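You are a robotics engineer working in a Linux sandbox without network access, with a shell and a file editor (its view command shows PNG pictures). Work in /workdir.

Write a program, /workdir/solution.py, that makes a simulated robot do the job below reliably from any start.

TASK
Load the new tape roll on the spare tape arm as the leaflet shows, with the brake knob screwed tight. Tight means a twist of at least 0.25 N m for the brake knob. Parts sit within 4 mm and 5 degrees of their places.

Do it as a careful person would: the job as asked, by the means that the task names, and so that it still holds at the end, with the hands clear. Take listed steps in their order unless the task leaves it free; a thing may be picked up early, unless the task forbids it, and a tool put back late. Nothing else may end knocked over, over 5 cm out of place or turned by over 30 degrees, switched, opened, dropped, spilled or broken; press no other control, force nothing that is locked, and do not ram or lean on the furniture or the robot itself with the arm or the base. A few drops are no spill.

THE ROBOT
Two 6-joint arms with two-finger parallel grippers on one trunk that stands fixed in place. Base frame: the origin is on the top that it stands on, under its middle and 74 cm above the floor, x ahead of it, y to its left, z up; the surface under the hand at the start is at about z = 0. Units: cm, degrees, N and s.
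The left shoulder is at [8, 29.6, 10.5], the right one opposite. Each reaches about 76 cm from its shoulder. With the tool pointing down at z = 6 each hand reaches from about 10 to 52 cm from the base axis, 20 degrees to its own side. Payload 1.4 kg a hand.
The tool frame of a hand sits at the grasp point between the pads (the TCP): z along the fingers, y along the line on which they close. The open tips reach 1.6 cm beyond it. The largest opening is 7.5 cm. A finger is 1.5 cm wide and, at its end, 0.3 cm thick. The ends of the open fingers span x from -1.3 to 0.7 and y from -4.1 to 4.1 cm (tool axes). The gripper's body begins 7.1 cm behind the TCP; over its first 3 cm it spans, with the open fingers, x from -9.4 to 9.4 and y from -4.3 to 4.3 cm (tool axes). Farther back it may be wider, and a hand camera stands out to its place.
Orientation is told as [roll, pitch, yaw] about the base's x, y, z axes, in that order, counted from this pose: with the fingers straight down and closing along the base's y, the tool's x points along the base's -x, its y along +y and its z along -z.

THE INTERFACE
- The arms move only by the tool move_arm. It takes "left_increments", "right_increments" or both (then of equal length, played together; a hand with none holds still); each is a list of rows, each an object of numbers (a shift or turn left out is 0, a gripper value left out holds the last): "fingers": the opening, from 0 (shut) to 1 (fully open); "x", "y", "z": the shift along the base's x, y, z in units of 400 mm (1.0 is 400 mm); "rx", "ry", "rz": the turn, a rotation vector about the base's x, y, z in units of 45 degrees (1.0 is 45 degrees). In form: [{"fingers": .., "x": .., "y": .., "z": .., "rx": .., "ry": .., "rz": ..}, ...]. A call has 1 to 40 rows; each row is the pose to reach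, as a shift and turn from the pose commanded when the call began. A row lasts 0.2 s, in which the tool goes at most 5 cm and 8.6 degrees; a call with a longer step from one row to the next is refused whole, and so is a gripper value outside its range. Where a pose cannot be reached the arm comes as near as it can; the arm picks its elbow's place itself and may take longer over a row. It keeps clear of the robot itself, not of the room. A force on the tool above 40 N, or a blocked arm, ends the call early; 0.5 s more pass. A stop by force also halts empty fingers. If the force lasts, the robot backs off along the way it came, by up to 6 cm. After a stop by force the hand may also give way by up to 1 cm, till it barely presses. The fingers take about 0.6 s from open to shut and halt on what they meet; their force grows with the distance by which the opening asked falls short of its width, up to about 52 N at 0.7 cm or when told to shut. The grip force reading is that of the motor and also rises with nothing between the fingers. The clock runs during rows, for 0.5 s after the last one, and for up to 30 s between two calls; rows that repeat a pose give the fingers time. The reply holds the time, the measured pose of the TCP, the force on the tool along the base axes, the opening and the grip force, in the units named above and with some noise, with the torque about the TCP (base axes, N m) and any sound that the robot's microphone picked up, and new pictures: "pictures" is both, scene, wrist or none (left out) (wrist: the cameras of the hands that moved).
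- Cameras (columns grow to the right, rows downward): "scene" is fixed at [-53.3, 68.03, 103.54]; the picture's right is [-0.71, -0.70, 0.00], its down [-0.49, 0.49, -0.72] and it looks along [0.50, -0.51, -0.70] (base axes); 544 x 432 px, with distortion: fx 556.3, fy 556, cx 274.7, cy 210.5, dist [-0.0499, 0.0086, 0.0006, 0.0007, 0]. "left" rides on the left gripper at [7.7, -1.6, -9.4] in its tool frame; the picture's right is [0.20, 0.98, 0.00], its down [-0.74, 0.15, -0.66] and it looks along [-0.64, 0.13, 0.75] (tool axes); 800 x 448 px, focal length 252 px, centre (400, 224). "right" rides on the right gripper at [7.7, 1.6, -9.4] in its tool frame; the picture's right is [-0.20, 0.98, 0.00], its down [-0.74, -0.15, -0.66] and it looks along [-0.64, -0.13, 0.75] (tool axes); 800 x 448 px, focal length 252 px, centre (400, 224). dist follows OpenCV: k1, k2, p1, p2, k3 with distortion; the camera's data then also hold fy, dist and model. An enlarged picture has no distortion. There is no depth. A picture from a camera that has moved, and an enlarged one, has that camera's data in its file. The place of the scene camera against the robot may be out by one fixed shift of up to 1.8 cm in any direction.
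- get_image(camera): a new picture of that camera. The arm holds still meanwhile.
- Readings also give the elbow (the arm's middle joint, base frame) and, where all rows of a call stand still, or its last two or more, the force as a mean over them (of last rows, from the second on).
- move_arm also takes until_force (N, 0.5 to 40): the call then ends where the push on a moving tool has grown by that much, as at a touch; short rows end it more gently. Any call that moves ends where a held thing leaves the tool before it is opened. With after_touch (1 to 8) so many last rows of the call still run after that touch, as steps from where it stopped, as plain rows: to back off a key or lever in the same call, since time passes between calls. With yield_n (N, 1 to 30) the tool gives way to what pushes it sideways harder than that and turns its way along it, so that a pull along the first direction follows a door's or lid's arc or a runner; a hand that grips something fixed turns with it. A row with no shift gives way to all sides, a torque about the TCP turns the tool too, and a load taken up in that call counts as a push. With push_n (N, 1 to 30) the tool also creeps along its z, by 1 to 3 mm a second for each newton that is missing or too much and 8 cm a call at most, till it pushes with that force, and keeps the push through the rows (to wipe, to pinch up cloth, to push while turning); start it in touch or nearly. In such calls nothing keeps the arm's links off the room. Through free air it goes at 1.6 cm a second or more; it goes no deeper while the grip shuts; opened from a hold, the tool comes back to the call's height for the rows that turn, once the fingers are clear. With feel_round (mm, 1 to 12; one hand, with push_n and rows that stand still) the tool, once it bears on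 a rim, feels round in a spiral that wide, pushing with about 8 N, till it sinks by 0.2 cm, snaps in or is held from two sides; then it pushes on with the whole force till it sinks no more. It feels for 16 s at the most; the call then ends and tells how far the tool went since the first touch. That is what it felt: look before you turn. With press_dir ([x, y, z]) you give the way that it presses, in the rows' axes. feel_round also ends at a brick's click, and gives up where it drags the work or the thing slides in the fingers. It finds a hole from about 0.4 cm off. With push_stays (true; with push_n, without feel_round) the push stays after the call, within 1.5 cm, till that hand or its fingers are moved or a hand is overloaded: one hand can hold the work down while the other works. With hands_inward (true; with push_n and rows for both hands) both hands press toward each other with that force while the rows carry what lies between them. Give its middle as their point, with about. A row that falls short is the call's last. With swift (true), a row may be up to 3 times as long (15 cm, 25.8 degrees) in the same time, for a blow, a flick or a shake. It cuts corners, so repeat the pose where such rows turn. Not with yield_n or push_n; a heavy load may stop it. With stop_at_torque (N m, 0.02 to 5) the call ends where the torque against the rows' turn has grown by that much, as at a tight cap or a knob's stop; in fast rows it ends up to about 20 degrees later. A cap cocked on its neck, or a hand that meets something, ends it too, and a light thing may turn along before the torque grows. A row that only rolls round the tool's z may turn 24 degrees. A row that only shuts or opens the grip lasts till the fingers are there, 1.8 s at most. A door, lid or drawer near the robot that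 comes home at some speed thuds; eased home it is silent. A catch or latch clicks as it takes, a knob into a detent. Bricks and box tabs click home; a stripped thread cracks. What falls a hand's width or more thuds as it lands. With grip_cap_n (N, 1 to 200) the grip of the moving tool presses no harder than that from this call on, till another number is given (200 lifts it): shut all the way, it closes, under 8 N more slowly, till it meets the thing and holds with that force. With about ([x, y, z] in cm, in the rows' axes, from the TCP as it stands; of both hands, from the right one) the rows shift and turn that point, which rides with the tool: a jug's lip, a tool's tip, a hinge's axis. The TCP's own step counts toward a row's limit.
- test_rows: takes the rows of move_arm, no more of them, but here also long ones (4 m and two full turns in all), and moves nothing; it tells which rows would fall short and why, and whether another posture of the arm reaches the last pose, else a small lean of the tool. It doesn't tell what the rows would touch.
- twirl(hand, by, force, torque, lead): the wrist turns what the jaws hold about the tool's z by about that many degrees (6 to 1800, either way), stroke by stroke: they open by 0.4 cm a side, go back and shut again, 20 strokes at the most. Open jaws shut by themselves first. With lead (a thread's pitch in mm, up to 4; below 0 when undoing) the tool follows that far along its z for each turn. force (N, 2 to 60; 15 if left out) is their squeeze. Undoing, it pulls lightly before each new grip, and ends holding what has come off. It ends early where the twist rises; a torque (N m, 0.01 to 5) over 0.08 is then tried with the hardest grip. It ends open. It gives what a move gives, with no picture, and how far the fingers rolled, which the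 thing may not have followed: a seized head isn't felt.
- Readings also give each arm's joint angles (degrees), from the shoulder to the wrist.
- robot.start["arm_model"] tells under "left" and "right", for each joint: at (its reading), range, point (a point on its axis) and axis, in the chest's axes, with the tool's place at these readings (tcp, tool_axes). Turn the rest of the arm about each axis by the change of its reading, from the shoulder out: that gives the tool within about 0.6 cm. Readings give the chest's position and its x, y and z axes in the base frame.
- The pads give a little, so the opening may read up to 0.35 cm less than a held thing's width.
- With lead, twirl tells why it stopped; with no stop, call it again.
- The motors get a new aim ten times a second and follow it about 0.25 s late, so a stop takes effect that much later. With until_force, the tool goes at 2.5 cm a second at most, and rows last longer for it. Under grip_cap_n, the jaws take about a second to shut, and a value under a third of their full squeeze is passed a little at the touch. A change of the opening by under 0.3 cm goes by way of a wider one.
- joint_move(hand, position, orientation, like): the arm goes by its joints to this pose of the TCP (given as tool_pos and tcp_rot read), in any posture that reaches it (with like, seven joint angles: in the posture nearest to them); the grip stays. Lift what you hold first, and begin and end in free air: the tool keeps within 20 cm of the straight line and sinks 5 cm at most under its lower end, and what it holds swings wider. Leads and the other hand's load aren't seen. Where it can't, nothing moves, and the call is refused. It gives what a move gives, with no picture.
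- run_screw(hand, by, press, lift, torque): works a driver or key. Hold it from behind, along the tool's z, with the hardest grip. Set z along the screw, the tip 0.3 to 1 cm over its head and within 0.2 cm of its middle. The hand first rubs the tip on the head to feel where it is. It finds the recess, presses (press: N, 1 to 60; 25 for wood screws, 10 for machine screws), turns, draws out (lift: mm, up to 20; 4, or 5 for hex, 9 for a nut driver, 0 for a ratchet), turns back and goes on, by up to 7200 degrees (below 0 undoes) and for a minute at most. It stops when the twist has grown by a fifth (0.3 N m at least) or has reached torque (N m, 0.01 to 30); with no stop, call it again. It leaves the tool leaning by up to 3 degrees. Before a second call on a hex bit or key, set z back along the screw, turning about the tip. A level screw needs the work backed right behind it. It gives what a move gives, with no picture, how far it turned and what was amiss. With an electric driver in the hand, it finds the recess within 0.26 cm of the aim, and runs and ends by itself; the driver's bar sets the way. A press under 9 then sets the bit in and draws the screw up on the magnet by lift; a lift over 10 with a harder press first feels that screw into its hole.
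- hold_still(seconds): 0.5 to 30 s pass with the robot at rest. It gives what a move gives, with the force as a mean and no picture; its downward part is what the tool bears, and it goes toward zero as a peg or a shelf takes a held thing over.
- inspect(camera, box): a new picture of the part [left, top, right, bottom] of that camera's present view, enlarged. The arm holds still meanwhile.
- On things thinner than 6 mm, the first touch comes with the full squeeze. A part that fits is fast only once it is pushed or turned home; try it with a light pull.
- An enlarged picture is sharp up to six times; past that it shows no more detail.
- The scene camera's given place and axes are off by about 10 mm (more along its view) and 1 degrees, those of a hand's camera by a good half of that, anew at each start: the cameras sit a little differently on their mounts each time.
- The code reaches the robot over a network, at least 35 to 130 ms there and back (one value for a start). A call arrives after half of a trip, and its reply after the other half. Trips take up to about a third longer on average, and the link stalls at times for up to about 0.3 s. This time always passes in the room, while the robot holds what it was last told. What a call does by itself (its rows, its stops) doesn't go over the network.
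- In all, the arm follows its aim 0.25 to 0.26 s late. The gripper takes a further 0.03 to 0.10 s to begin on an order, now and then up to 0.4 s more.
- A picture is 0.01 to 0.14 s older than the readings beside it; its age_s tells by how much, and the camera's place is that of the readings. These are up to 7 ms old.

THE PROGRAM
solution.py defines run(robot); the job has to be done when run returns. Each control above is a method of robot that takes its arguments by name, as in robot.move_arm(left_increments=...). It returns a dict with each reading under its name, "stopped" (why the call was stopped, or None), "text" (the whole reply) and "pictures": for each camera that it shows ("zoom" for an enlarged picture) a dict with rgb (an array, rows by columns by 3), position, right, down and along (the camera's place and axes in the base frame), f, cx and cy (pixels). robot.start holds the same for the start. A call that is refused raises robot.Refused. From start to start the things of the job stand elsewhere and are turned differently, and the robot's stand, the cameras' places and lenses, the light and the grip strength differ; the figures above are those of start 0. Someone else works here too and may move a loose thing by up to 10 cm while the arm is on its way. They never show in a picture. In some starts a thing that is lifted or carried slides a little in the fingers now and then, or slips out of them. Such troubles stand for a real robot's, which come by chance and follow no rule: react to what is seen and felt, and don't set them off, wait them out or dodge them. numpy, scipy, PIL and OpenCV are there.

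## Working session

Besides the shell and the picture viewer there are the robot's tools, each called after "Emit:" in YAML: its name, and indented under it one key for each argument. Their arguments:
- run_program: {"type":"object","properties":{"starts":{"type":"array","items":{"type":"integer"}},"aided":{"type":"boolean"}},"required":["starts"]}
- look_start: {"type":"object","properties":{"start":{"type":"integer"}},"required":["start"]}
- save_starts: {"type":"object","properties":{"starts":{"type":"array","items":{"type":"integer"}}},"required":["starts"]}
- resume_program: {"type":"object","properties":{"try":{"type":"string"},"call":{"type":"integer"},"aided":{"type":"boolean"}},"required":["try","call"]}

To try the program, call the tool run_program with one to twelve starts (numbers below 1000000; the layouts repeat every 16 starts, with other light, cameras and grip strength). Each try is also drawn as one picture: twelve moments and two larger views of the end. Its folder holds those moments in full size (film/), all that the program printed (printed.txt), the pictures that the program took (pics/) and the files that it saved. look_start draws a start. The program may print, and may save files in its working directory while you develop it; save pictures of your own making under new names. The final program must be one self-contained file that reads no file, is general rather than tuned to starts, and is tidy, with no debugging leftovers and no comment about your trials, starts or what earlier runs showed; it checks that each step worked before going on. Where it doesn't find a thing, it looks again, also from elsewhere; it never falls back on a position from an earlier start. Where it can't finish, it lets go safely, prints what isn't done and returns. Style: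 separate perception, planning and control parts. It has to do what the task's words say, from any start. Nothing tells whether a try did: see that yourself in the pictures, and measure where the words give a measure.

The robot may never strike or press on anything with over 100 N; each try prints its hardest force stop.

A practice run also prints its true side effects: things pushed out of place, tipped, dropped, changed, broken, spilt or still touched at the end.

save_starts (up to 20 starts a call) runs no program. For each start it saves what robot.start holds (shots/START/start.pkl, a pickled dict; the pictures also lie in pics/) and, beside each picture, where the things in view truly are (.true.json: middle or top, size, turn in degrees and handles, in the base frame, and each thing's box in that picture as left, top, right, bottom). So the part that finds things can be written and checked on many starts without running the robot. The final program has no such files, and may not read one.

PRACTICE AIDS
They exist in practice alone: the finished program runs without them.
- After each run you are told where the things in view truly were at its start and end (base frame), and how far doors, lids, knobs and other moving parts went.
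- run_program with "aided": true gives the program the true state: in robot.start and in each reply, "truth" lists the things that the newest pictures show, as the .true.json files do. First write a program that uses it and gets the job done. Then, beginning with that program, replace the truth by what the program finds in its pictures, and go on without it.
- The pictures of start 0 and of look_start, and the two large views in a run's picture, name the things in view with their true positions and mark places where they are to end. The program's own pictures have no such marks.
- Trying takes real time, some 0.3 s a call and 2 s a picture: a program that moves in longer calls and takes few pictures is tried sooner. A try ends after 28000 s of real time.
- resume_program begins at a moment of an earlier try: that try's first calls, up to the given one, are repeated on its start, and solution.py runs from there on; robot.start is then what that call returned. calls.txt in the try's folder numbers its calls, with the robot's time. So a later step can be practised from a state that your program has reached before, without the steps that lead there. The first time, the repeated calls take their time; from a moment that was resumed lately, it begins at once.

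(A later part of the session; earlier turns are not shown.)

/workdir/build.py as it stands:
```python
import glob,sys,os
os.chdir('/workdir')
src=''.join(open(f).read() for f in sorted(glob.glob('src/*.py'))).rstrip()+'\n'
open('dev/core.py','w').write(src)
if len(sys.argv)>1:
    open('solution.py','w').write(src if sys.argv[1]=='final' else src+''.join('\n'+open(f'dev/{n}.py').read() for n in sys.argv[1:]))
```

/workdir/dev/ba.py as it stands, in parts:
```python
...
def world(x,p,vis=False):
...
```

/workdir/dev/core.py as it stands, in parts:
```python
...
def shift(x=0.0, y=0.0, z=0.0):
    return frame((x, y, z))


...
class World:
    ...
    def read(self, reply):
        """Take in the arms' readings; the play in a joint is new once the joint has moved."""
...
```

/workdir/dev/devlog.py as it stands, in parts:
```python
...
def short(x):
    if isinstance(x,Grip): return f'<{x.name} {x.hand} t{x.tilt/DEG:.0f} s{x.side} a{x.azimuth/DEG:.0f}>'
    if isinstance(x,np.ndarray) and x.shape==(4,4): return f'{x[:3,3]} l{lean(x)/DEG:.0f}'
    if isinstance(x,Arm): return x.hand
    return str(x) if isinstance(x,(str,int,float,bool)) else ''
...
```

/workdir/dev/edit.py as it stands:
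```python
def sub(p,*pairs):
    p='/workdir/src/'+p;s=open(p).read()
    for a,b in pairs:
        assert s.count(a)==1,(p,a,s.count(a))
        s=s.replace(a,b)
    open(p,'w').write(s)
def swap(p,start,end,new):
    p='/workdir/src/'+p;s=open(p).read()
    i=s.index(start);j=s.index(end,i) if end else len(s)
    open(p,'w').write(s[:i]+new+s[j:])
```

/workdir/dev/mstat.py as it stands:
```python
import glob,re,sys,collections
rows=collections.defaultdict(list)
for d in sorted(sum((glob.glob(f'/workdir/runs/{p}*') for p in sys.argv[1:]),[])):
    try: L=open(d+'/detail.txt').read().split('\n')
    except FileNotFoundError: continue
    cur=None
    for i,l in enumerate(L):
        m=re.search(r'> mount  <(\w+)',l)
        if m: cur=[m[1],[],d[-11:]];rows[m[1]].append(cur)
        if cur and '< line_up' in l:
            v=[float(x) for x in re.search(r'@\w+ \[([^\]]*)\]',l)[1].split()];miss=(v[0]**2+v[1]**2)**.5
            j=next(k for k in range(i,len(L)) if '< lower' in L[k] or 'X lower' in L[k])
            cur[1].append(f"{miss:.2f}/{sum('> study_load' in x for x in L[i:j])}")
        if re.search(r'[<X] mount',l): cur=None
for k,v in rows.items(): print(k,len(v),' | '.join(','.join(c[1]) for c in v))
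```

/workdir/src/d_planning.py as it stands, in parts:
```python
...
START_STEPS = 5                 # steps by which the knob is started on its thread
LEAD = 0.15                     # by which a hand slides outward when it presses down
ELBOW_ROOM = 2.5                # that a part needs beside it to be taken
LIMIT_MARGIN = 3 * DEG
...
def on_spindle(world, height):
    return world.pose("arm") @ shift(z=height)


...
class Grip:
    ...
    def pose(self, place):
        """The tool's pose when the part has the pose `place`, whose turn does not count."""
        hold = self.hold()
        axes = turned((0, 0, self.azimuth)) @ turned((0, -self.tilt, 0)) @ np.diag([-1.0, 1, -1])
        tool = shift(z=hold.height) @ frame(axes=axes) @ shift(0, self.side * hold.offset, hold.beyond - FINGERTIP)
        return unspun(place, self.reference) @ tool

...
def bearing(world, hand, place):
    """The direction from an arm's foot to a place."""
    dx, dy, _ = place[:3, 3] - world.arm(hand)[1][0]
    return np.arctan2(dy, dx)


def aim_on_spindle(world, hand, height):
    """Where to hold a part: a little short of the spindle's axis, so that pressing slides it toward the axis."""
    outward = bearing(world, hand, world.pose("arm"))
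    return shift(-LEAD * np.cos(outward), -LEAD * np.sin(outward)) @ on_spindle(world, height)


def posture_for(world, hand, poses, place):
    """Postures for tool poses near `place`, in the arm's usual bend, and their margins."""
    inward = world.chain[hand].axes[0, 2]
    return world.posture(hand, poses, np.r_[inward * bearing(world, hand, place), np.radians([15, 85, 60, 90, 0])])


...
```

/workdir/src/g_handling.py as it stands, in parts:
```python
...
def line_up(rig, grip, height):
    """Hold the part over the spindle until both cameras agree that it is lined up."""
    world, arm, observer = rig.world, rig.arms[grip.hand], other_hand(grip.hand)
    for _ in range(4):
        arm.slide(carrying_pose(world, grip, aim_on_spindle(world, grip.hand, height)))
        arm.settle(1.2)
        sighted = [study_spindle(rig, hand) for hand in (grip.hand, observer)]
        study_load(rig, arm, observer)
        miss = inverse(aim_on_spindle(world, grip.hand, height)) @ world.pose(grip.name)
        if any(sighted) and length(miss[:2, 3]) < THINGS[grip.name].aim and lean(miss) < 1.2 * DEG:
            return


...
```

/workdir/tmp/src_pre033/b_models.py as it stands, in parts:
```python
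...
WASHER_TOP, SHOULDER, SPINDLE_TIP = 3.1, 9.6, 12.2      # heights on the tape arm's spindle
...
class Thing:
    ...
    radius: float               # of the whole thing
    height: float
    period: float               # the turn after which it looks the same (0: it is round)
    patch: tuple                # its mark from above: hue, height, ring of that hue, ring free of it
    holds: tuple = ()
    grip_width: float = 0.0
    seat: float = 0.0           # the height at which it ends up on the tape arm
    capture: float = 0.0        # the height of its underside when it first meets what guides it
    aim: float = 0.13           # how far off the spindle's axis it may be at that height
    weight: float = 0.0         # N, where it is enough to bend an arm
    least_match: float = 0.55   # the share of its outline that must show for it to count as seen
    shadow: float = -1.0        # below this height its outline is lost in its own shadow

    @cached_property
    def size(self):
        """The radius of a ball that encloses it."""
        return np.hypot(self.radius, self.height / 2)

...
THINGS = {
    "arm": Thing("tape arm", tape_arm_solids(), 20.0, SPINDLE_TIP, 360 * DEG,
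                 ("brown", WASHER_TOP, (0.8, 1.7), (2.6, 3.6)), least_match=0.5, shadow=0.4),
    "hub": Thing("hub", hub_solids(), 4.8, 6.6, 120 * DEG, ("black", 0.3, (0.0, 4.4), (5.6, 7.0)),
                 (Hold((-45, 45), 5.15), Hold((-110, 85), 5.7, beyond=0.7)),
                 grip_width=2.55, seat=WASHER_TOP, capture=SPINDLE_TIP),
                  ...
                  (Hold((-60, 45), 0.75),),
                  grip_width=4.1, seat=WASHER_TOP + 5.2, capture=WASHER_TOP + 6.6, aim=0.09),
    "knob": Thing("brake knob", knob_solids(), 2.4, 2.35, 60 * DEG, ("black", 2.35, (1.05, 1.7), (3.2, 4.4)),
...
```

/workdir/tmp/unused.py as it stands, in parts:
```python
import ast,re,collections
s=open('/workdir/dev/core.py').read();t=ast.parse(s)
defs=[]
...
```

```bash
cd /workdir && cat > tmp/s.py <<'EOF'
import sys;sys.path.insert(0,'/workdir/dev')
from edit import *
sub('b_models.py',
('''    aim: float = 0.13           # how far off the spindle's axis it may be at that height
''','''    lead: float = 0.0           # how far short of the spindle's axis it is aimed at that height
    aim: float = 0.13           # by how much it may miss that aim
'''),
('capture=WASHER_TOP + 6.6, aim=0.09','capture=WASHER_TOP + 6.6, lead=0.15, aim=0.09'))
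sub('d_planning.py',
('''LEAD = 0.15                     # by which a hand slides outward when it presses down
''',''))
swap('d_planning.py','def aim_on_spindle','def posture_for','''def aim_on_spindle(world, grip, height):
    """Where to hold a part.  A hand that presses down slides outward, so a part that catches easily is held short."""
    lead, outward = THINGS[grip.name].lead, bearing(world, grip.hand, world.pose("arm"))
    return shift(-lead * np.cos(outward), -lead * np.sin(outward)) @ on_spindle(world, height)


''')
s=open('/workdir/src/g_handling.py').read().replace('aim_on_spindle(world, grip.hand,','aim_on_spindle(world, grip,');open('/workdir/src/g_handling.py','w').write(s)
EOF
python tmp/s.py && python build.py devlog && awk 'length>120{print FILENAME": "FNR}' src/*.py; python tmp/unused.py
```

```text
unused ['run']
undefined []
edges {'eye'}
```

Emit:
run_program:
  starts: [129,130,131,132,133,134,135,136,137,138,139,155]
  aided: true

```text
start 129: the program ran to its end; ended at 747 s after 360 calls; force stops 0; side effects: none; picture: runs/034_start129/film.png
truly, at the start (base frame, cm): ribbed roll hub middle [24.5, -30.9, 3.3], turned -147.0 degrees; new sealer tape roll middle [18.1, 4.7, 2.4], turned 111.0 degrees; keeper disc middle [31.1, -52.2, 1.0], turned 60.0 degrees; brake knob middle [21.7, -18.3, 1.2], turned 89.0 degrees; leaflet middle [52.2, 10.0, 13.3], turned -79.0 degrees
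truly, at the end (base frame, cm): ribbed roll hub middle [31.0, -20.0, 6.4], turned -80.0 degrees; new sealer tape roll middle [31.0, -20.1, 5.9], turned 63.0 degrees; keeper disc middle [30.9, -20.0, 9.3], turned 121.0 degrees; brake knob middle [31.0, -20.0, 11.4], turned 104.0 degrees; leaflet middle [52.2, 10.0, 13.3], turned -79.0 degrees
[360] Done: all four parts are in their places, and the brake knob took 0.68 N m.

start 130: the program ran to its end; ended at 687 s after 322 calls; force stops 0; side effects: none; picture: runs/034_start130/film.png
truly, at the start (base frame, cm): ribbed roll hub middle [30.8, -1.0, 3.3], turned 140.0 degrees; new sealer tape roll middle [29.5, 41.9, 2.4], turned -85.0 degrees; keeper disc middle [5.7, -13.7, 1.0], turned -28.0 degrees; brake knob middle [33.5, -21.7, 1.2], turned -52.0 degrees; leaflet middle [57.0, 37.4, 13.3], turned -87.0 degrees
truly, at the end (base frame, cm): new sealer tape roll middle [26.0, 15.1, 5.9], turned 157.0 degrees; keeper disc middle [26.1, 15.1, 9.3], turned -31.0 degrees; brake knob middle [26.0, 15.0, 11.4], turned -20.0 degrees; leaflet middle [57.0, 37.4, 13.3], turned -87.0 degrees
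[122] Setback: something has been moved.
[322] Done: all four parts are in their places, and the brake knob took 0.52 N m.

start 131: the program ran to its end; ended at 716 s after 334 calls; force stops 0; side effects: none; picture: runs/034_start131/film.png
truly, at the start (base frame, cm): ribbed roll hub middle [46.9, -30.4, 3.3], turned 31.0 degrees; new sealer tape roll middle [38.4, 24.5, 2.4], turned -43.0 degrees; keeper disc middle [12.4, 9.7, 1.0], turned 121.0 degrees; brake knob middle [20.4, -14.9, 1.2], turned -130.0 degrees; leaflet middle [63.4, 38.9, 13.3], turned -90.0 degrees
truly, at the end (base frame, cm): new sealer tape roll middle [31.1, 9.9, 5.9], turned -100.0 degrees; keeper disc middle [31.0, 9.9, 9.3], turned 98.0 degrees; brake knob middle [31.0, 10.0, 11.4], turned -127.0 degrees; leaflet middle [63.4, 38.9, 13.3], turned -90.0 degrees
[334] Done: all four parts are in their places, and the brake knob took 0.55 N m.

start 132: the program ran to its end; ended at 726 s after 363 calls; force stops 0; side effects: none; picture: runs/034_start132/film.png
truly, at the start (base frame, cm): ribbed roll hub middle [33.3, 15.6, 3.3], turned 15.0 degrees; new sealer tape roll middle [34.4, 36.2, 2.4], turned 37.0 degrees; keeper disc middle [18.8, -18.5, 1.0], turned -4.0 degrees; brake knob middle [27.7, -6.9, 1.2], turned -25.0 degrees; leaflet middle [62.5, 18.9, 13.3], turned -93.0 degrees
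truly, at the end (base frame, cm): ribbed roll hub middle [31.0, 0.0, 6.4], turned -7.0 degrees; new sealer tape roll middle [31.0, 0.1, 5.9], turned -8.0 degrees; keeper disc middle [31.0, 0.1, 9.3], turned 21.0 degrees; brake knob middle [31.0, 0.0, 11.4], turned -58.0 degrees; leaflet middle [62.5, 18.9, 13.3], turned -93.0 degrees
[363] Done: all four parts are in their places, and the brake knob took 0.73 N m.

start 133: the program ran to its end; ended at 756 s after 343 calls; force stops 0; side effects: none; picture: runs/034_start133/film.png
truly, at the start (base frame, cm): ribbed roll hub middle [21.6, -19.3, 3.3], turned 85.0 degrees; new sealer tape roll middle [29.6, 10.5, 2.4], turned 51.0 degrees; keeper disc middle [34.4, -33.6, 1.0], turned -75.0 degrees; brake knob middle [31.4, -20.1, 1.2], turned -60.0 degrees; leaflet middle [58.5, 18.9, 13.3], turned -91.0 degrees
truly, at the end (base frame, cm): new sealer tape roll middle [31.1, -10.1, 5.9], turned 46.0 degrees; keeper disc middle [30.9, -10.1, 9.3], turned -30.0 degrees; brake knob middle [31.0, -10.0, 11.4], turned -32.0 degrees; leaflet middle [58.5, 18.9, 13.3], turned -91.0 degrees
[343] Done: all four parts are in their places, and the brake knob took 0.50 N m.

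start 134: the program ran to its end; ended at 742 s after 360 calls; force stops 0; side effects: none; picture: runs/034_start134/film.png
truly, at the start (base frame, cm): ribbed roll hub middle [13.2, -11.1, 3.3], turned 151.0 degrees; new sealer tape roll middle [21.8, 14.0, 2.4], turned 0.0 degrees; keeper disc middle [27.8, -23.3, 1.0], turned 22.0 degrees; brake knob middle [41.0, -13.9, 1.2], turned 61.0 degrees; leaflet middle [53.4, 33.3, 13.3], turned -107.0 degrees
truly, at the end (base frame, cm): ribbed roll hub middle [31.0, 0.0, 6.4], turned 158.0 degrees; new sealer tape roll middle [31.1, 0.0, 5.9], turned -24.0 degrees; keeper disc middle [31.0, 0.0, 9.3], turned 101.0 degrees; brake knob middle [31.0, 0.0, 11.4], turned 53.0 degrees; leaflet middle [53.4, 33.3, 13.3], turned -107.0 degrees
[26] Setback: something has been moved.
[360] Done: all four parts are in their places, and the brake knob took 0.63 N m.

start 135: the program ran to its end; ended at 780 s after 379 calls; force stops 0; side effects: none; picture: runs/034_start135/film.png
truly, at the start (base frame, cm): ribbed roll hub middle [31.5, -39.6, 3.3], turned -93.0 degrees; new sealer tape roll middle [26.7, -2.0, 2.4], turned 42.0 degrees; keeper disc middle [31.9, -53.7, 1.0], turned 72.0 degrees; brake knob middle [19.0, -18.4, 1.2], turned -152.0 degrees; leaflet middle [55.4, 7.2, 13.3], turned -97.0 degrees
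truly, at the end (base frame, cm): ribbed roll hub middle [31.0, -20.0, 6.4], turned 8.0 degrees; new sealer tape roll middle [31.0, -20.1, 5.9], turned 35.0 degrees; keeper disc middle [30.9, -20.0, 9.3], turned 136.0 degrees; brake knob middle [31.0, -20.0, 11.4], turned -175.0 degrees; leaflet middle [55.4, 7.2, 13.3], turned -97.0 degrees
[26] Setback: something has been moved.
[379] Done: all four parts are in their places, and the brake knob took 0.54 N m.

start 136: the program ran to its end; ended at 701 s after 320 calls; force stops 0; side effects: none; picture: runs/034_start136/film.png
truly, at the start (base frame, cm): ribbed roll hub middle [29.5, 8.0, 3.3], turned -41.0 degrees; new sealer tape roll middle [25.1, 28.2, 2.4], turned -76.0 degrees; keeper disc middle [24.0, -26.5, 1.0], turned 49.0 degrees; brake knob middle [40.3, -22.2, 1.2], turned 47.0 degrees; leaflet middle [56.5, 9.0, 13.3], turned -89.0 degrees
truly, at the end (base frame, cm): new sealer tape roll middle [26.0, -5.0, 5.9], turned -117.0 degrees; keeper disc middle [25.9, -5.0, 9.3], turned 14.0 degrees; brake knob middle [26.0, -5.0, 11.4], turned -40.0 degrees; leaflet middle [56.5, 9.0, 13.3], turned -89.0 degrees
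[159] Setback: something has been moved.
[320] Done: all four parts are in their places, and the brake knob took 0.57 N m.

start 137: the program ran to its end; ended at 727 s after 344 calls; force stops 0; side effects: none; picture: runs/034_start137/film.png
truly, at the start (base frame, cm): ribbed roll hub middle [19.5, -21.8, 3.3], turned 108.0 degrees; new sealer tape roll middle [34.9, 39.5, 2.4], turned -119.0 degrees; keeper disc middle [37.2, -45.1, 1.0], turned -164.0 degrees; brake knob middle [16.7, 6.3, 1.2], turned -134.0 degrees; leaflet middle [59.7, 30.1, 13.3], turned -91.0 degrees
truly, at the end (base frame, cm): new sealer tape roll middle [31.1, 0.0, 5.9], turned 162.0 degrees; keeper disc middle [31.0, 0.0, 9.3], turned -87.0 degrees; brake knob middle [31.0, 0.0, 11.4], turned 165.0 degrees; leaflet middle [59.7, 30.1, 13.3], turned -91.0 degrees
[26] Setback: something has been moved.
[344] Done: all four parts are in their places, and the brake knob took 0.64 N m.

start 138: the program ran to its end; ended at 676 s after 329 calls; force stops 0; side effects: none; picture: runs/034_start138/film.png
truly, at the start (base frame, cm): ribbed roll hub middle [18.4, -1.4, 3.3], turned -177.0 degrees; new sealer tape roll middle [31.1, 36.3, 2.4], turned -115.0 degrees; keeper disc middle [18.7, -19.4, 1.0], turned -51.0 degrees; brake knob middle [44.0, -2.7, 1.2], turned 40.0 degrees; leaflet middle [57.7, 37.0, 13.3], turned -97.0 degrees
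truly, at the end (base frame, cm): new sealer tape roll middle [31.1, 10.0, 5.9], turned -170.0 degrees; keeper disc middle [31.0, 10.0, 9.3], turned -13.0 degrees; brake knob middle [31.0, 10.0, 11.4], turned 52.0 degrees; leaflet middle [57.7, 37.0, 13.3], turned -97.0 degrees
[329] Done: all four parts are in their places, and the brake knob took 0.53 N m.

start 139: the program ran to its end; ended at 770 s after 378 calls; force stops 0; side effects: none; picture: runs/034_start139/film.png
truly, at the start (base frame, cm): ribbed roll hub middle [18.2, -36.4, 3.3], turned -109.0 degrees; new sealer tape roll middle [25.1, 16.8, 2.4], turned -83.0 degrees; keeper disc middle [23.9, -60.0, 1.0], turned -99.0 degrees; brake knob middle [23.2, -4.9, 1.2], turned 34.0 degrees; leaflet middle [49.0, 9.8, 13.3], turned -85.0 degrees
truly, at the end (base frame, cm): ribbed roll hub middle [21.0, -20.0, 6.4], turned -135.0 degrees; new sealer tape roll middle [21.0, -20.0, 5.9], turned -65.0 degrees; keeper disc middle [21.0, -20.0, 9.3], turned -50.0 degrees; brake knob middle [21.0, -20.0, 11.4], turned 3.0 degrees; leaflet middle [49.0, 9.8, 13.3], turned -85.0 degrees
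[378] Done: all four parts are in their places, and the brake knob took 0.56 N m.

start 155: the program ran to its end; ended at 809 s after 375 calls; force stops 0; side effects: none; picture: runs/034_start155/film.png
truly, at the start (base frame, cm): ribbed roll hub middle [18.2, -36.4, 3.3], turned -109.0 degrees; new sealer tape roll middle [25.1, 16.8, 2.4], turned -83.0 degrees; keeper disc middle [23.9, -60.0, 1.0], turned -99.0 degrees; brake knob middle [23.2, -4.9, 1.2], turned 34.0 degrees; leaflet middle [49.0, 9.8, 13.3], turned -85.0 degrees
truly, at the end (base frame, cm): ribbed roll hub middle [21.0, -20.0, 6.4], turned -68.0 degrees; new sealer tape roll middle [21.0, -20.0, 5.9], turned -83.0 degrees; keeper disc middle [20.9, -20.0, 9.3], turned -50.0 degrees; brake knob middle [21.0, -20.0, 11.4], turned 7.0 degrees; leaflet middle [49.0, 9.8, 13.3], turned -85.0 degrees
[375] Done: all four parts are in their places, and the brake knob took 0.51 N m.
```

```bash
cd /workdir && python dev/mstat.py 034 && rm -rf tmp/src_034 && cp -r src tmp/src_034 && cat runs/034_start139/printed.txt | tail -5; grep -h "!" runs/034*/detail.txt | cut -d'!' -f2 | sort | uniq -c | sort -rn | head
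```

```text
hub 12 0.11/0 | 0.13/0 | 0.04/0 | 0.14/0 | 0.09/0 | 0.02/0 | 0.11/0 | 0.06/0 | 0.11/2 | 0.04/0 | 0.09/0 | 0.05/1
roll 12 0.11/0 | 0.13/0 | 0.10/0 | 0.10/0 | 0.09/0 | 0.10/0 | 0.08/0 | 0.11/0 | 0.10/0 | 0.08/0 | 0.13/0 | 0.11/0
disc 12 0.22/0 | 0.11/0 | 0.11/2 | 0.18/1 | 0.17/1 | 0.12/1 | 0.13/0 | 0.14/0 | 0.08/0 | 0.20/0 | 0.10/1 | 0.05/1
knob 12 0.07/0 | 0.11/0 | 0.03/0 | 0.07/0 | 0.04/0 | 0.04/0 | 0.05/0 | 0.07/0 | 0.08/0 | 0.08/0 | 0.03/0 | 0.09/0
[378] Done: all four parts are in their places, and the brake knob took 0.56 N m.
      2  ['stopped in row 4 (left hand): the torque grew by the amount asked; the commanded pose is now the measured one']
      2  ['stopped in row 26 (right hand): the torque grew by the amount asked; the commanded pose is now the measured one']
      1  ['stopped in row 4 (right hand): the torque grew by the amount asked; the commanded pose is now the measured one']
      1  ['stopped in row 3 (left hand): the torque grew by the amount asked; the commanded pose is now the measured one']
      1  ['stopped in row 28 (right hand): the torque grew by the amount asked; the commanded pose is now the measured one']
      1  ['stopped in row 28 (left hand): the torque grew by the amount asked; the commanded pose is now the measured one']
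      1  ['stopped in row 26 (left hand): the torque grew by the amount asked; the commanded pose is now the measured one']
      1  ['stopped in row 23 (left hand): the torque grew by the amount asked; the commanded pose is now the measured one']
      1  ['stopped in row 19 (left hand): the torque grew by the amount asked; the commanded pose is now the measured one']
      1  ['stopped in row 17 (left hand): the torque grew by the amount asked; the commanded pose is now the measured one']
```

View /workdir/runs/034_start139/film.png

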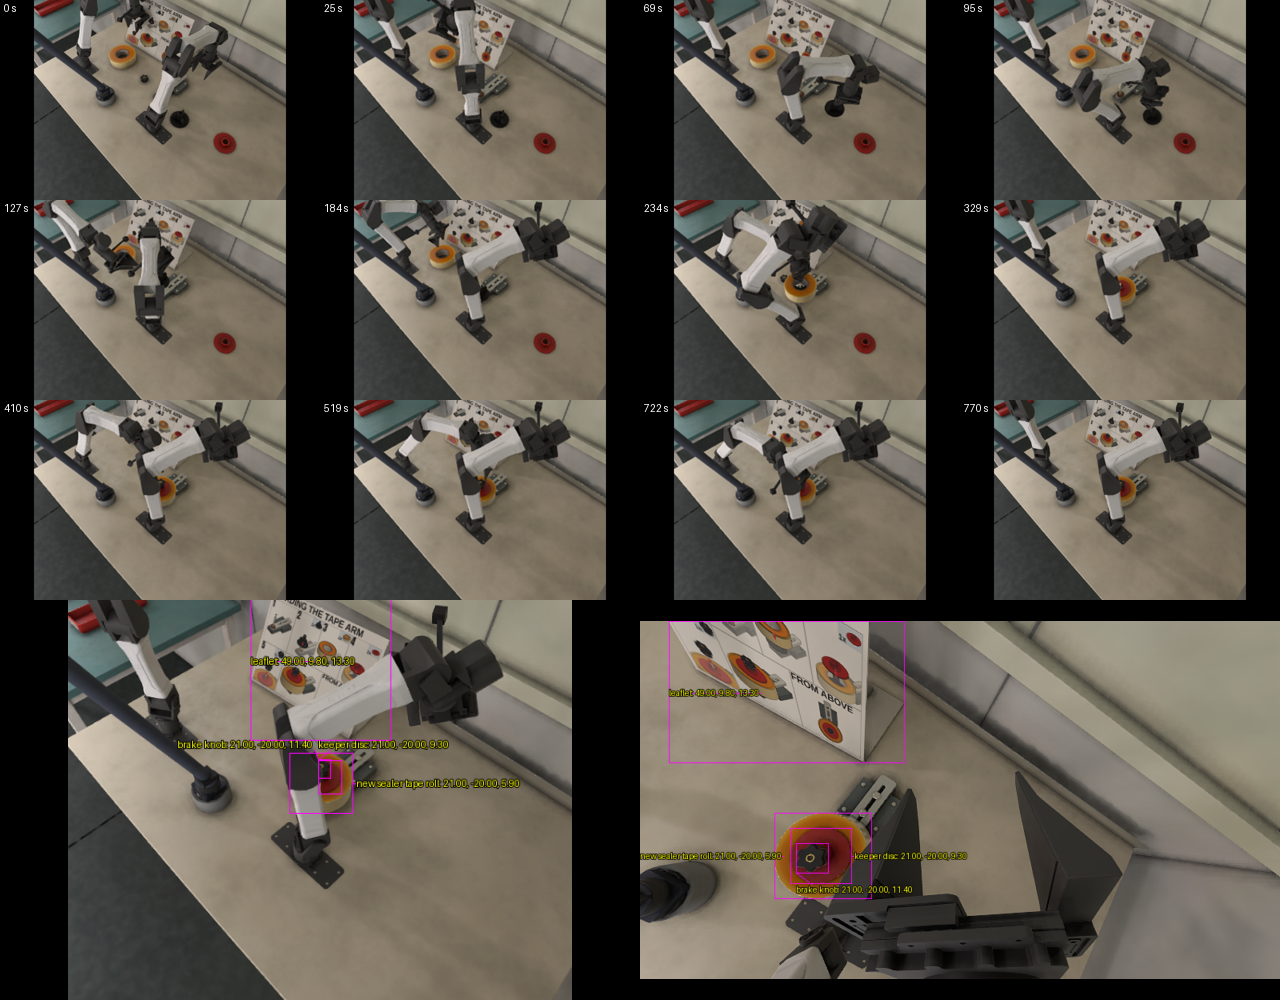

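```bash
cd /workdir && python build.py final && cp solution.py tmp/solution_035.py && grep -nE "open\(|pickle|truth|import " solution.py
```

```text
11:from collections import Counter
12:from contextlib import contextmanager, suppress
13:from copy import deepcopy
14:from dataclasses import dataclass, field, replace
15:from functools import cached_property
16:from itertools import dropwhile, product
18:import cv2
19:import numpy as np
20:from scipy.ndimage import maximum_filter
21:from scipy.optimize import minimize
22:from scipy.sparse.csgraph import shortest_path
23:from scipy.spatial import ConvexHull
24:from scipy.spatial.transform import Rotation
```

Emit:
run_program:
  starts: [200,201,202,203,204,205,206,207,208,209,210,211]

```text
start 200: the program ran to its end; ended at 699 s after 326 calls; force stops 0; side effects: none; picture: runs/035_start200/film.png
truly, at the start (base frame, cm): ribbed roll hub middle [29.5, 8.0, 3.3], turned -41.0 degrees; new sealer tape roll middle [25.1, 28.2, 2.4], turned -76.0 degrees; keeper disc middle [24.0, -26.5, 1.0], turned 49.0 degrees; brake knob middle [40.3, -22.2, 1.2], turned 47.0 degrees; leaflet middle [56.5, 9.0, 13.3], turned -89.0 degrees
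truly, at the end (base frame, cm): ribbed roll hub middle [26.0, -5.0, 6.4], turned -58.0 degrees; new sealer tape roll middle [26.0, -5.1, 5.9], turned -117.0 degrees; keeper disc middle [26.0, -4.9, 9.3], turned 63.0 degrees; brake knob middle [26.0, -5.0, 11.4], turned 67.0 degrees; leaflet middle [56.5, 9.0, 13.3], turned -89.0 degrees
Setback: something has been moved.
Done: all four parts are in their places, and the brake knob took 0.69 N m.

start 201: the program ran to its end; ended at 677 s after 328 calls; force stops 0; side effects: none; picture: runs/035_start201/film.png
truly, at the start (base frame, cm): ribbed roll hub middle [19.5, -21.8, 3.3], turned 108.0 degrees; new sealer tape roll middle [34.9, 39.5, 2.4], turned -119.0 degrees; keeper disc middle [37.2, -45.1, 1.0], turned -164.0 degrees; brake knob middle [16.7, 6.3, 1.2], turned -134.0 degrees; leaflet middle [59.7, 30.1, 13.3], turned -91.0 degrees
truly, at the end (base frame, cm): new sealer tape roll middle [31.1, 0.0, 5.9], turned 138.0 degrees; keeper disc middle [31.0, 0.0, 9.3], turned -103.0 degrees; brake knob middle [31.0, 0.0, 11.4], turned 170.0 degrees; leaflet middle [59.7, 30.1, 13.3], turned -91.0 degrees
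Done: all four parts are in their places, and the brake knob took 0.52 N m.

start 202: the program ran to its end; ended at 762 s after 393 calls; force stops 0; side effects: none; picture: runs/035_start202/film.png
truly, at the start (base frame, cm): ribbed roll hub middle [18.4, -1.4, 3.3], turned -177.0 degrees; new sealer tape roll middle [31.1, 36.3, 2.4], turned -115.0 degrees; keeper disc middle [18.7, -19.4, 1.0], turned -51.0 degrees; brake knob middle [44.0, -2.7, 1.2], turned 40.0 degrees; leaflet middle [57.7, 37.0, 13.3], turned -97.0 degrees
truly, at the end (base frame, cm): new sealer tape roll middle [31.2, 10.0, 5.9], turned 179.0 degrees; keeper disc middle [31.0, 10.0, 9.3], turned -13.0 degrees; brake knob middle [31.0, 10.0, 11.4], turned 53.0 degrees; leaflet middle [57.7, 37.0, 13.3], turned -97.0 degrees
Setback: the hub slipped out of the fingers.
Done: all four parts are in their places, and the brake knob took 0.53 N m.

start 203: the program ran to its end; ended at 761 s after 358 calls; force stops 0; side effects: none; picture: runs/035_start203/film.png
truly, at the start (base frame, cm): ribbed roll hub middle [18.2, -36.4, 3.3], turned -109.0 degrees; new sealer tape roll middle [25.1, 16.8, 2.4], turned -83.0 degrees; keeper disc middle [23.9, -60.0, 1.0], turned -99.0 degrees; brake knob middle [23.2, -4.9, 1.2], turned 34.0 degrees; leaflet middle [49.0, 9.8, 13.3], turned -85.0 degrees
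truly, at the end (base frame, cm): ribbed roll hub middle [21.0, -20.0, 6.4], turned -70.0 degrees; new sealer tape roll middle [21.1, -19.9, 5.9], turned -84.0 degrees; keeper disc middle [20.9, -20.0, 9.3], turned -50.0 degrees; brake knob middle [21.0, -20.0, 11.4], turned 4.0 degrees; leaflet middle [49.0, 9.8, 13.3], turned -85.0 degrees
Done: all four parts are in their places, and the brake knob took 0.55 N m.

start 204: the program ran to its end; ended at 582 s after 358 calls; force stops 0; side effects: none; picture: runs/035_start204/film.png
truly, at the start (base frame, cm): ribbed roll hub middle [22.8, -4.9, 3.3], turned -91.0 degrees; new sealer tape roll middle [22.2, 46.6, 2.4], turned -138.0 degrees; keeper disc middle [17.9, 10.4, 1.0], turned -48.0 degrees; leaflet middle [55.6, 53.9, 13.3], turned -108.0 degrees
truly, at the end (base frame, cm): ribbed roll hub middle [22.8, -4.9, 3.3], turned -91.0 degrees; new sealer tape roll middle [22.2, 46.6, 2.4], turned -138.0 degrees; keeper disc middle [17.9, 10.4, 1.0], turned -48.0 degrees; brake knob middle [24.1, 26.9, 1.2], turned 166.0 degrees; leaflet middle [55.6, 53.9, 13.3], turned -108.0 degrees
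Setback: the tape roll is not to be seen.
Setback: the tape roll is not to be seen.
Setback: the tape roll is not to be seen.
Setback: the tape roll is not to be seen.
Setback: the tape roll is not to be seen.
Setback: the tape roll is not to be seen.
Setback: the tape roll is not to be seen.
Not done: the hub is not in its place; the tape roll is not in its place; the keeper disc is not in its place; the brake knob is not in its place; the brake knob is not tight.

start 205: the program ran to its end; ended at 724 s after 327 calls; force stops 0; side effects: none; picture: runs/035_start205/film.png
truly, at the start (base frame, cm): ribbed roll hub middle [23.9, -21.1, 3.3], turned -169.0 degrees; new sealer tape roll middle [19.4, 13.7, 2.4], turned -65.0 degrees; keeper disc middle [29.1, -38.6, 1.0], turned -143.0 degrees; brake knob middle [15.6, -7.9, 1.2], turned -167.0 degrees; leaflet middle [58.8, 16.7, 13.3], turned -104.0 degrees
truly, at the end (base frame, cm): ribbed roll hub middle [31.0, -10.0, 6.4], turned -158.0 degrees; new sealer tape roll middle [31.0, -9.9, 5.9], turned -76.0 degrees; keeper disc middle [30.9, -10.0, 9.3], turned -36.0 degrees; brake knob middle [31.0, -10.0, 11.4], turned -172.0 degrees; leaflet middle [58.8, 16.7, 13.3], turned -104.0 degrees
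Done: all four parts are in their places, and the brake knob took 0.54 N m.

start 206: the program ran to its end; ended at 742 s after 356 calls; force stops 0; side effects: none; picture: runs/035_start206/film.png
truly, at the start (base frame, cm): ribbed roll hub middle [30.2, -34.8, 3.3], turned -122.0 degrees; new sealer tape roll middle [32.6, 7.3, 2.4], turned -169.0 degrees; keeper disc middle [36.8, -57.1, 1.0], turned -105.0 degrees; brake knob middle [21.0, -12.1, 1.2], turned -172.0 degrees; leaflet middle [59.6, 12.5, 13.3], turned -80.0 degrees
truly, at the end (base frame, cm): new sealer tape roll middle [31.1, -14.9, 5.9], turned -176.0 degrees; keeper disc middle [31.0, -14.9, 9.3], turned -31.0 degrees; brake knob middle [31.0, -15.0, 11.4], turned 130.0 degrees; leaflet middle [59.6, 12.5, 13.3], turned -80.0 degrees
Done: all four parts are in their places, and the brake knob took 0.51 N m.

start 207: the program ran to its end; ended at 757 s after 369 calls; force stops 0; side effects: none; picture: runs/035_start207/film.png
truly, at the start (base frame, cm): ribbed roll hub middle [20.9, 9.8, 3.3], turned -111.0 degrees; new sealer tape roll middle [31.9, 26.7, 2.4], turned -3.0 degrees; keeper disc middle [28.3, -33.5, 1.0], turned 99.0 degrees; brake knob middle [19.7, -5.7, 1.2], turned -133.0 degrees; leaflet middle [59.8, 30.6, 13.3], turned -85.0 degrees
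truly, at the end (base frame, cm): new sealer tape roll middle [31.1, -0.1, 5.9], turned -30.0 degrees; keeper disc middle [30.9, 0.0, 9.3], turned -158.0 degrees; brake knob middle [31.0, 0.0, 11.4], turned -156.0 degrees; leaflet middle [59.8, 30.6, 13.3], turned -85.0 degrees
Done: all four parts are in their places, and the brake knob took 0.61 N m.

start 208: the program ran to its end; ended at 892 s after 466 calls; force stops 0; side effects: none; picture: runs/035_start208/film.png
truly, at the start (base frame, cm): ribbed roll hub middle [21.0, -14.2, 3.3], turned 172.0 degrees; new sealer tape roll middle [22.4, 35.8, 2.4], turned 163.0 degrees; keeper disc middle [23.9, -43.0, 1.0], turned 48.0 degrees; brake knob middle [28.4, 10.7, 1.2], turned 16.0 degrees; leaflet middle [49.2, 14.8, 13.3], turned -87.0 degrees
truly, at the end (base frame, cm): new sealer tape roll middle [21.0, -0.1, 5.9], turned 54.0 degrees; keeper disc middle [21.0, -0.1, 9.3], turned -169.0 degrees; brake knob middle [21.0, 0.0, 11.4], turned 38.0 degrees; leaflet middle [49.2, 14.8, 13.3], turned -87.0 degrees
Setback: the hub slipped out of the fingers.
Setback: the brake knob slipped out of the fingers.
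Done: all four parts are in their places, and the brake knob took 0.51 N m.

start 209: the program ran to its end; ended at 856 s after 425 calls; force stops 0; side effects: none; picture: runs/035_start209/film.png
truly, at the start (base frame, cm): ribbed roll hub middle [24.5, -30.9, 3.3], turned -147.0 degrees; new sealer tape roll middle [18.1, 4.7, 2.4], turned 111.0 degrees; keeper disc middle [31.1, -52.2, 1.0], turned 60.0 degrees; brake knob middle [21.7, -18.3, 1.2], turned 89.0 degrees; leaflet middle [52.2, 10.0, 13.3], turned -79.0 degrees
truly, at the end (base frame, cm): ribbed roll hub middle [30.9, -20.0, 6.4], turned -81.0 degrees; new sealer tape roll middle [31.0, -20.0, 5.9], turned 62.0 degrees; keeper disc middle [30.9, -20.0, 9.3], turned 120.0 degrees; brake knob middle [31.0, -20.0, 11.4], turned 92.0 degrees
Setback: the brake knob is not where it was.
Done: all four parts are in their places, and the brake knob took 0.51 N m.

start 210: the program ran to its end; ended at 721 s after 355 calls; force stops 0; side effects: none; picture: runs/035_start210/film.png
truly, at the start (base frame, cm): ribbed roll hub middle [30.8, -1.0, 3.3], turned 140.0 degrees; new sealer tape roll middle [29.5, 41.9, 2.4], turned -85.0 degrees; keeper disc middle [5.7, -13.7, 1.0], turned -28.0 degrees; brake knob middle [33.5, -21.7, 1.2], turned -52.0 degrees; leaflet middle [57.0, 37.4, 13.3], turned -87.0 degrees
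truly, at the end (base frame, cm): new sealer tape roll middle [26.0, 15.1, 5.9], turned 157.0 degrees; keeper disc middle [26.1, 15.1, 9.3], turned -108.0 degrees; brake knob middle [26.0, 15.0, 11.4], turned -20.0 degrees; leaflet middle [57.0, 37.4, 13.3], turned -87.0 degrees
Setback: something has been moved.
Done: all four parts are in their places, and the brake knob took 0.57 N m.

start 211: the program ran to its end; ended at 760 s after 352 calls; force stops 0; side effects: none; picture: runs/035_start211/film.png
truly, at the start (base frame, cm): ribbed roll hub middle [46.9, -30.4, 3.3], turned 31.0 degrees; new sealer tape roll middle [38.4, 24.5, 2.4], turned -43.0 degrees; keeper disc middle [12.4, 9.7, 1.0], turned 121.0 degrees; brake knob middle [20.4, -14.9, 1.2], turned -130.0 degrees; leaflet middle [63.4, 38.9, 13.3], turned -90.0 degrees
truly, at the end (base frame, cm): new sealer tape roll middle [31.1, 9.9, 5.9], turned -93.0 degrees; keeper disc middle [31.0, 9.9, 9.3], turned 97.0 degrees; brake knob middle [31.0, 10.0, 11.4], turned -132.0 degrees; leaflet middle [63.4, 38.9, 13.3], turned -90.0 degrees
Setback: the right arm stopped: out of reach.
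Done: all four parts are in their places, and the brake knob took 0.65 N m.
```

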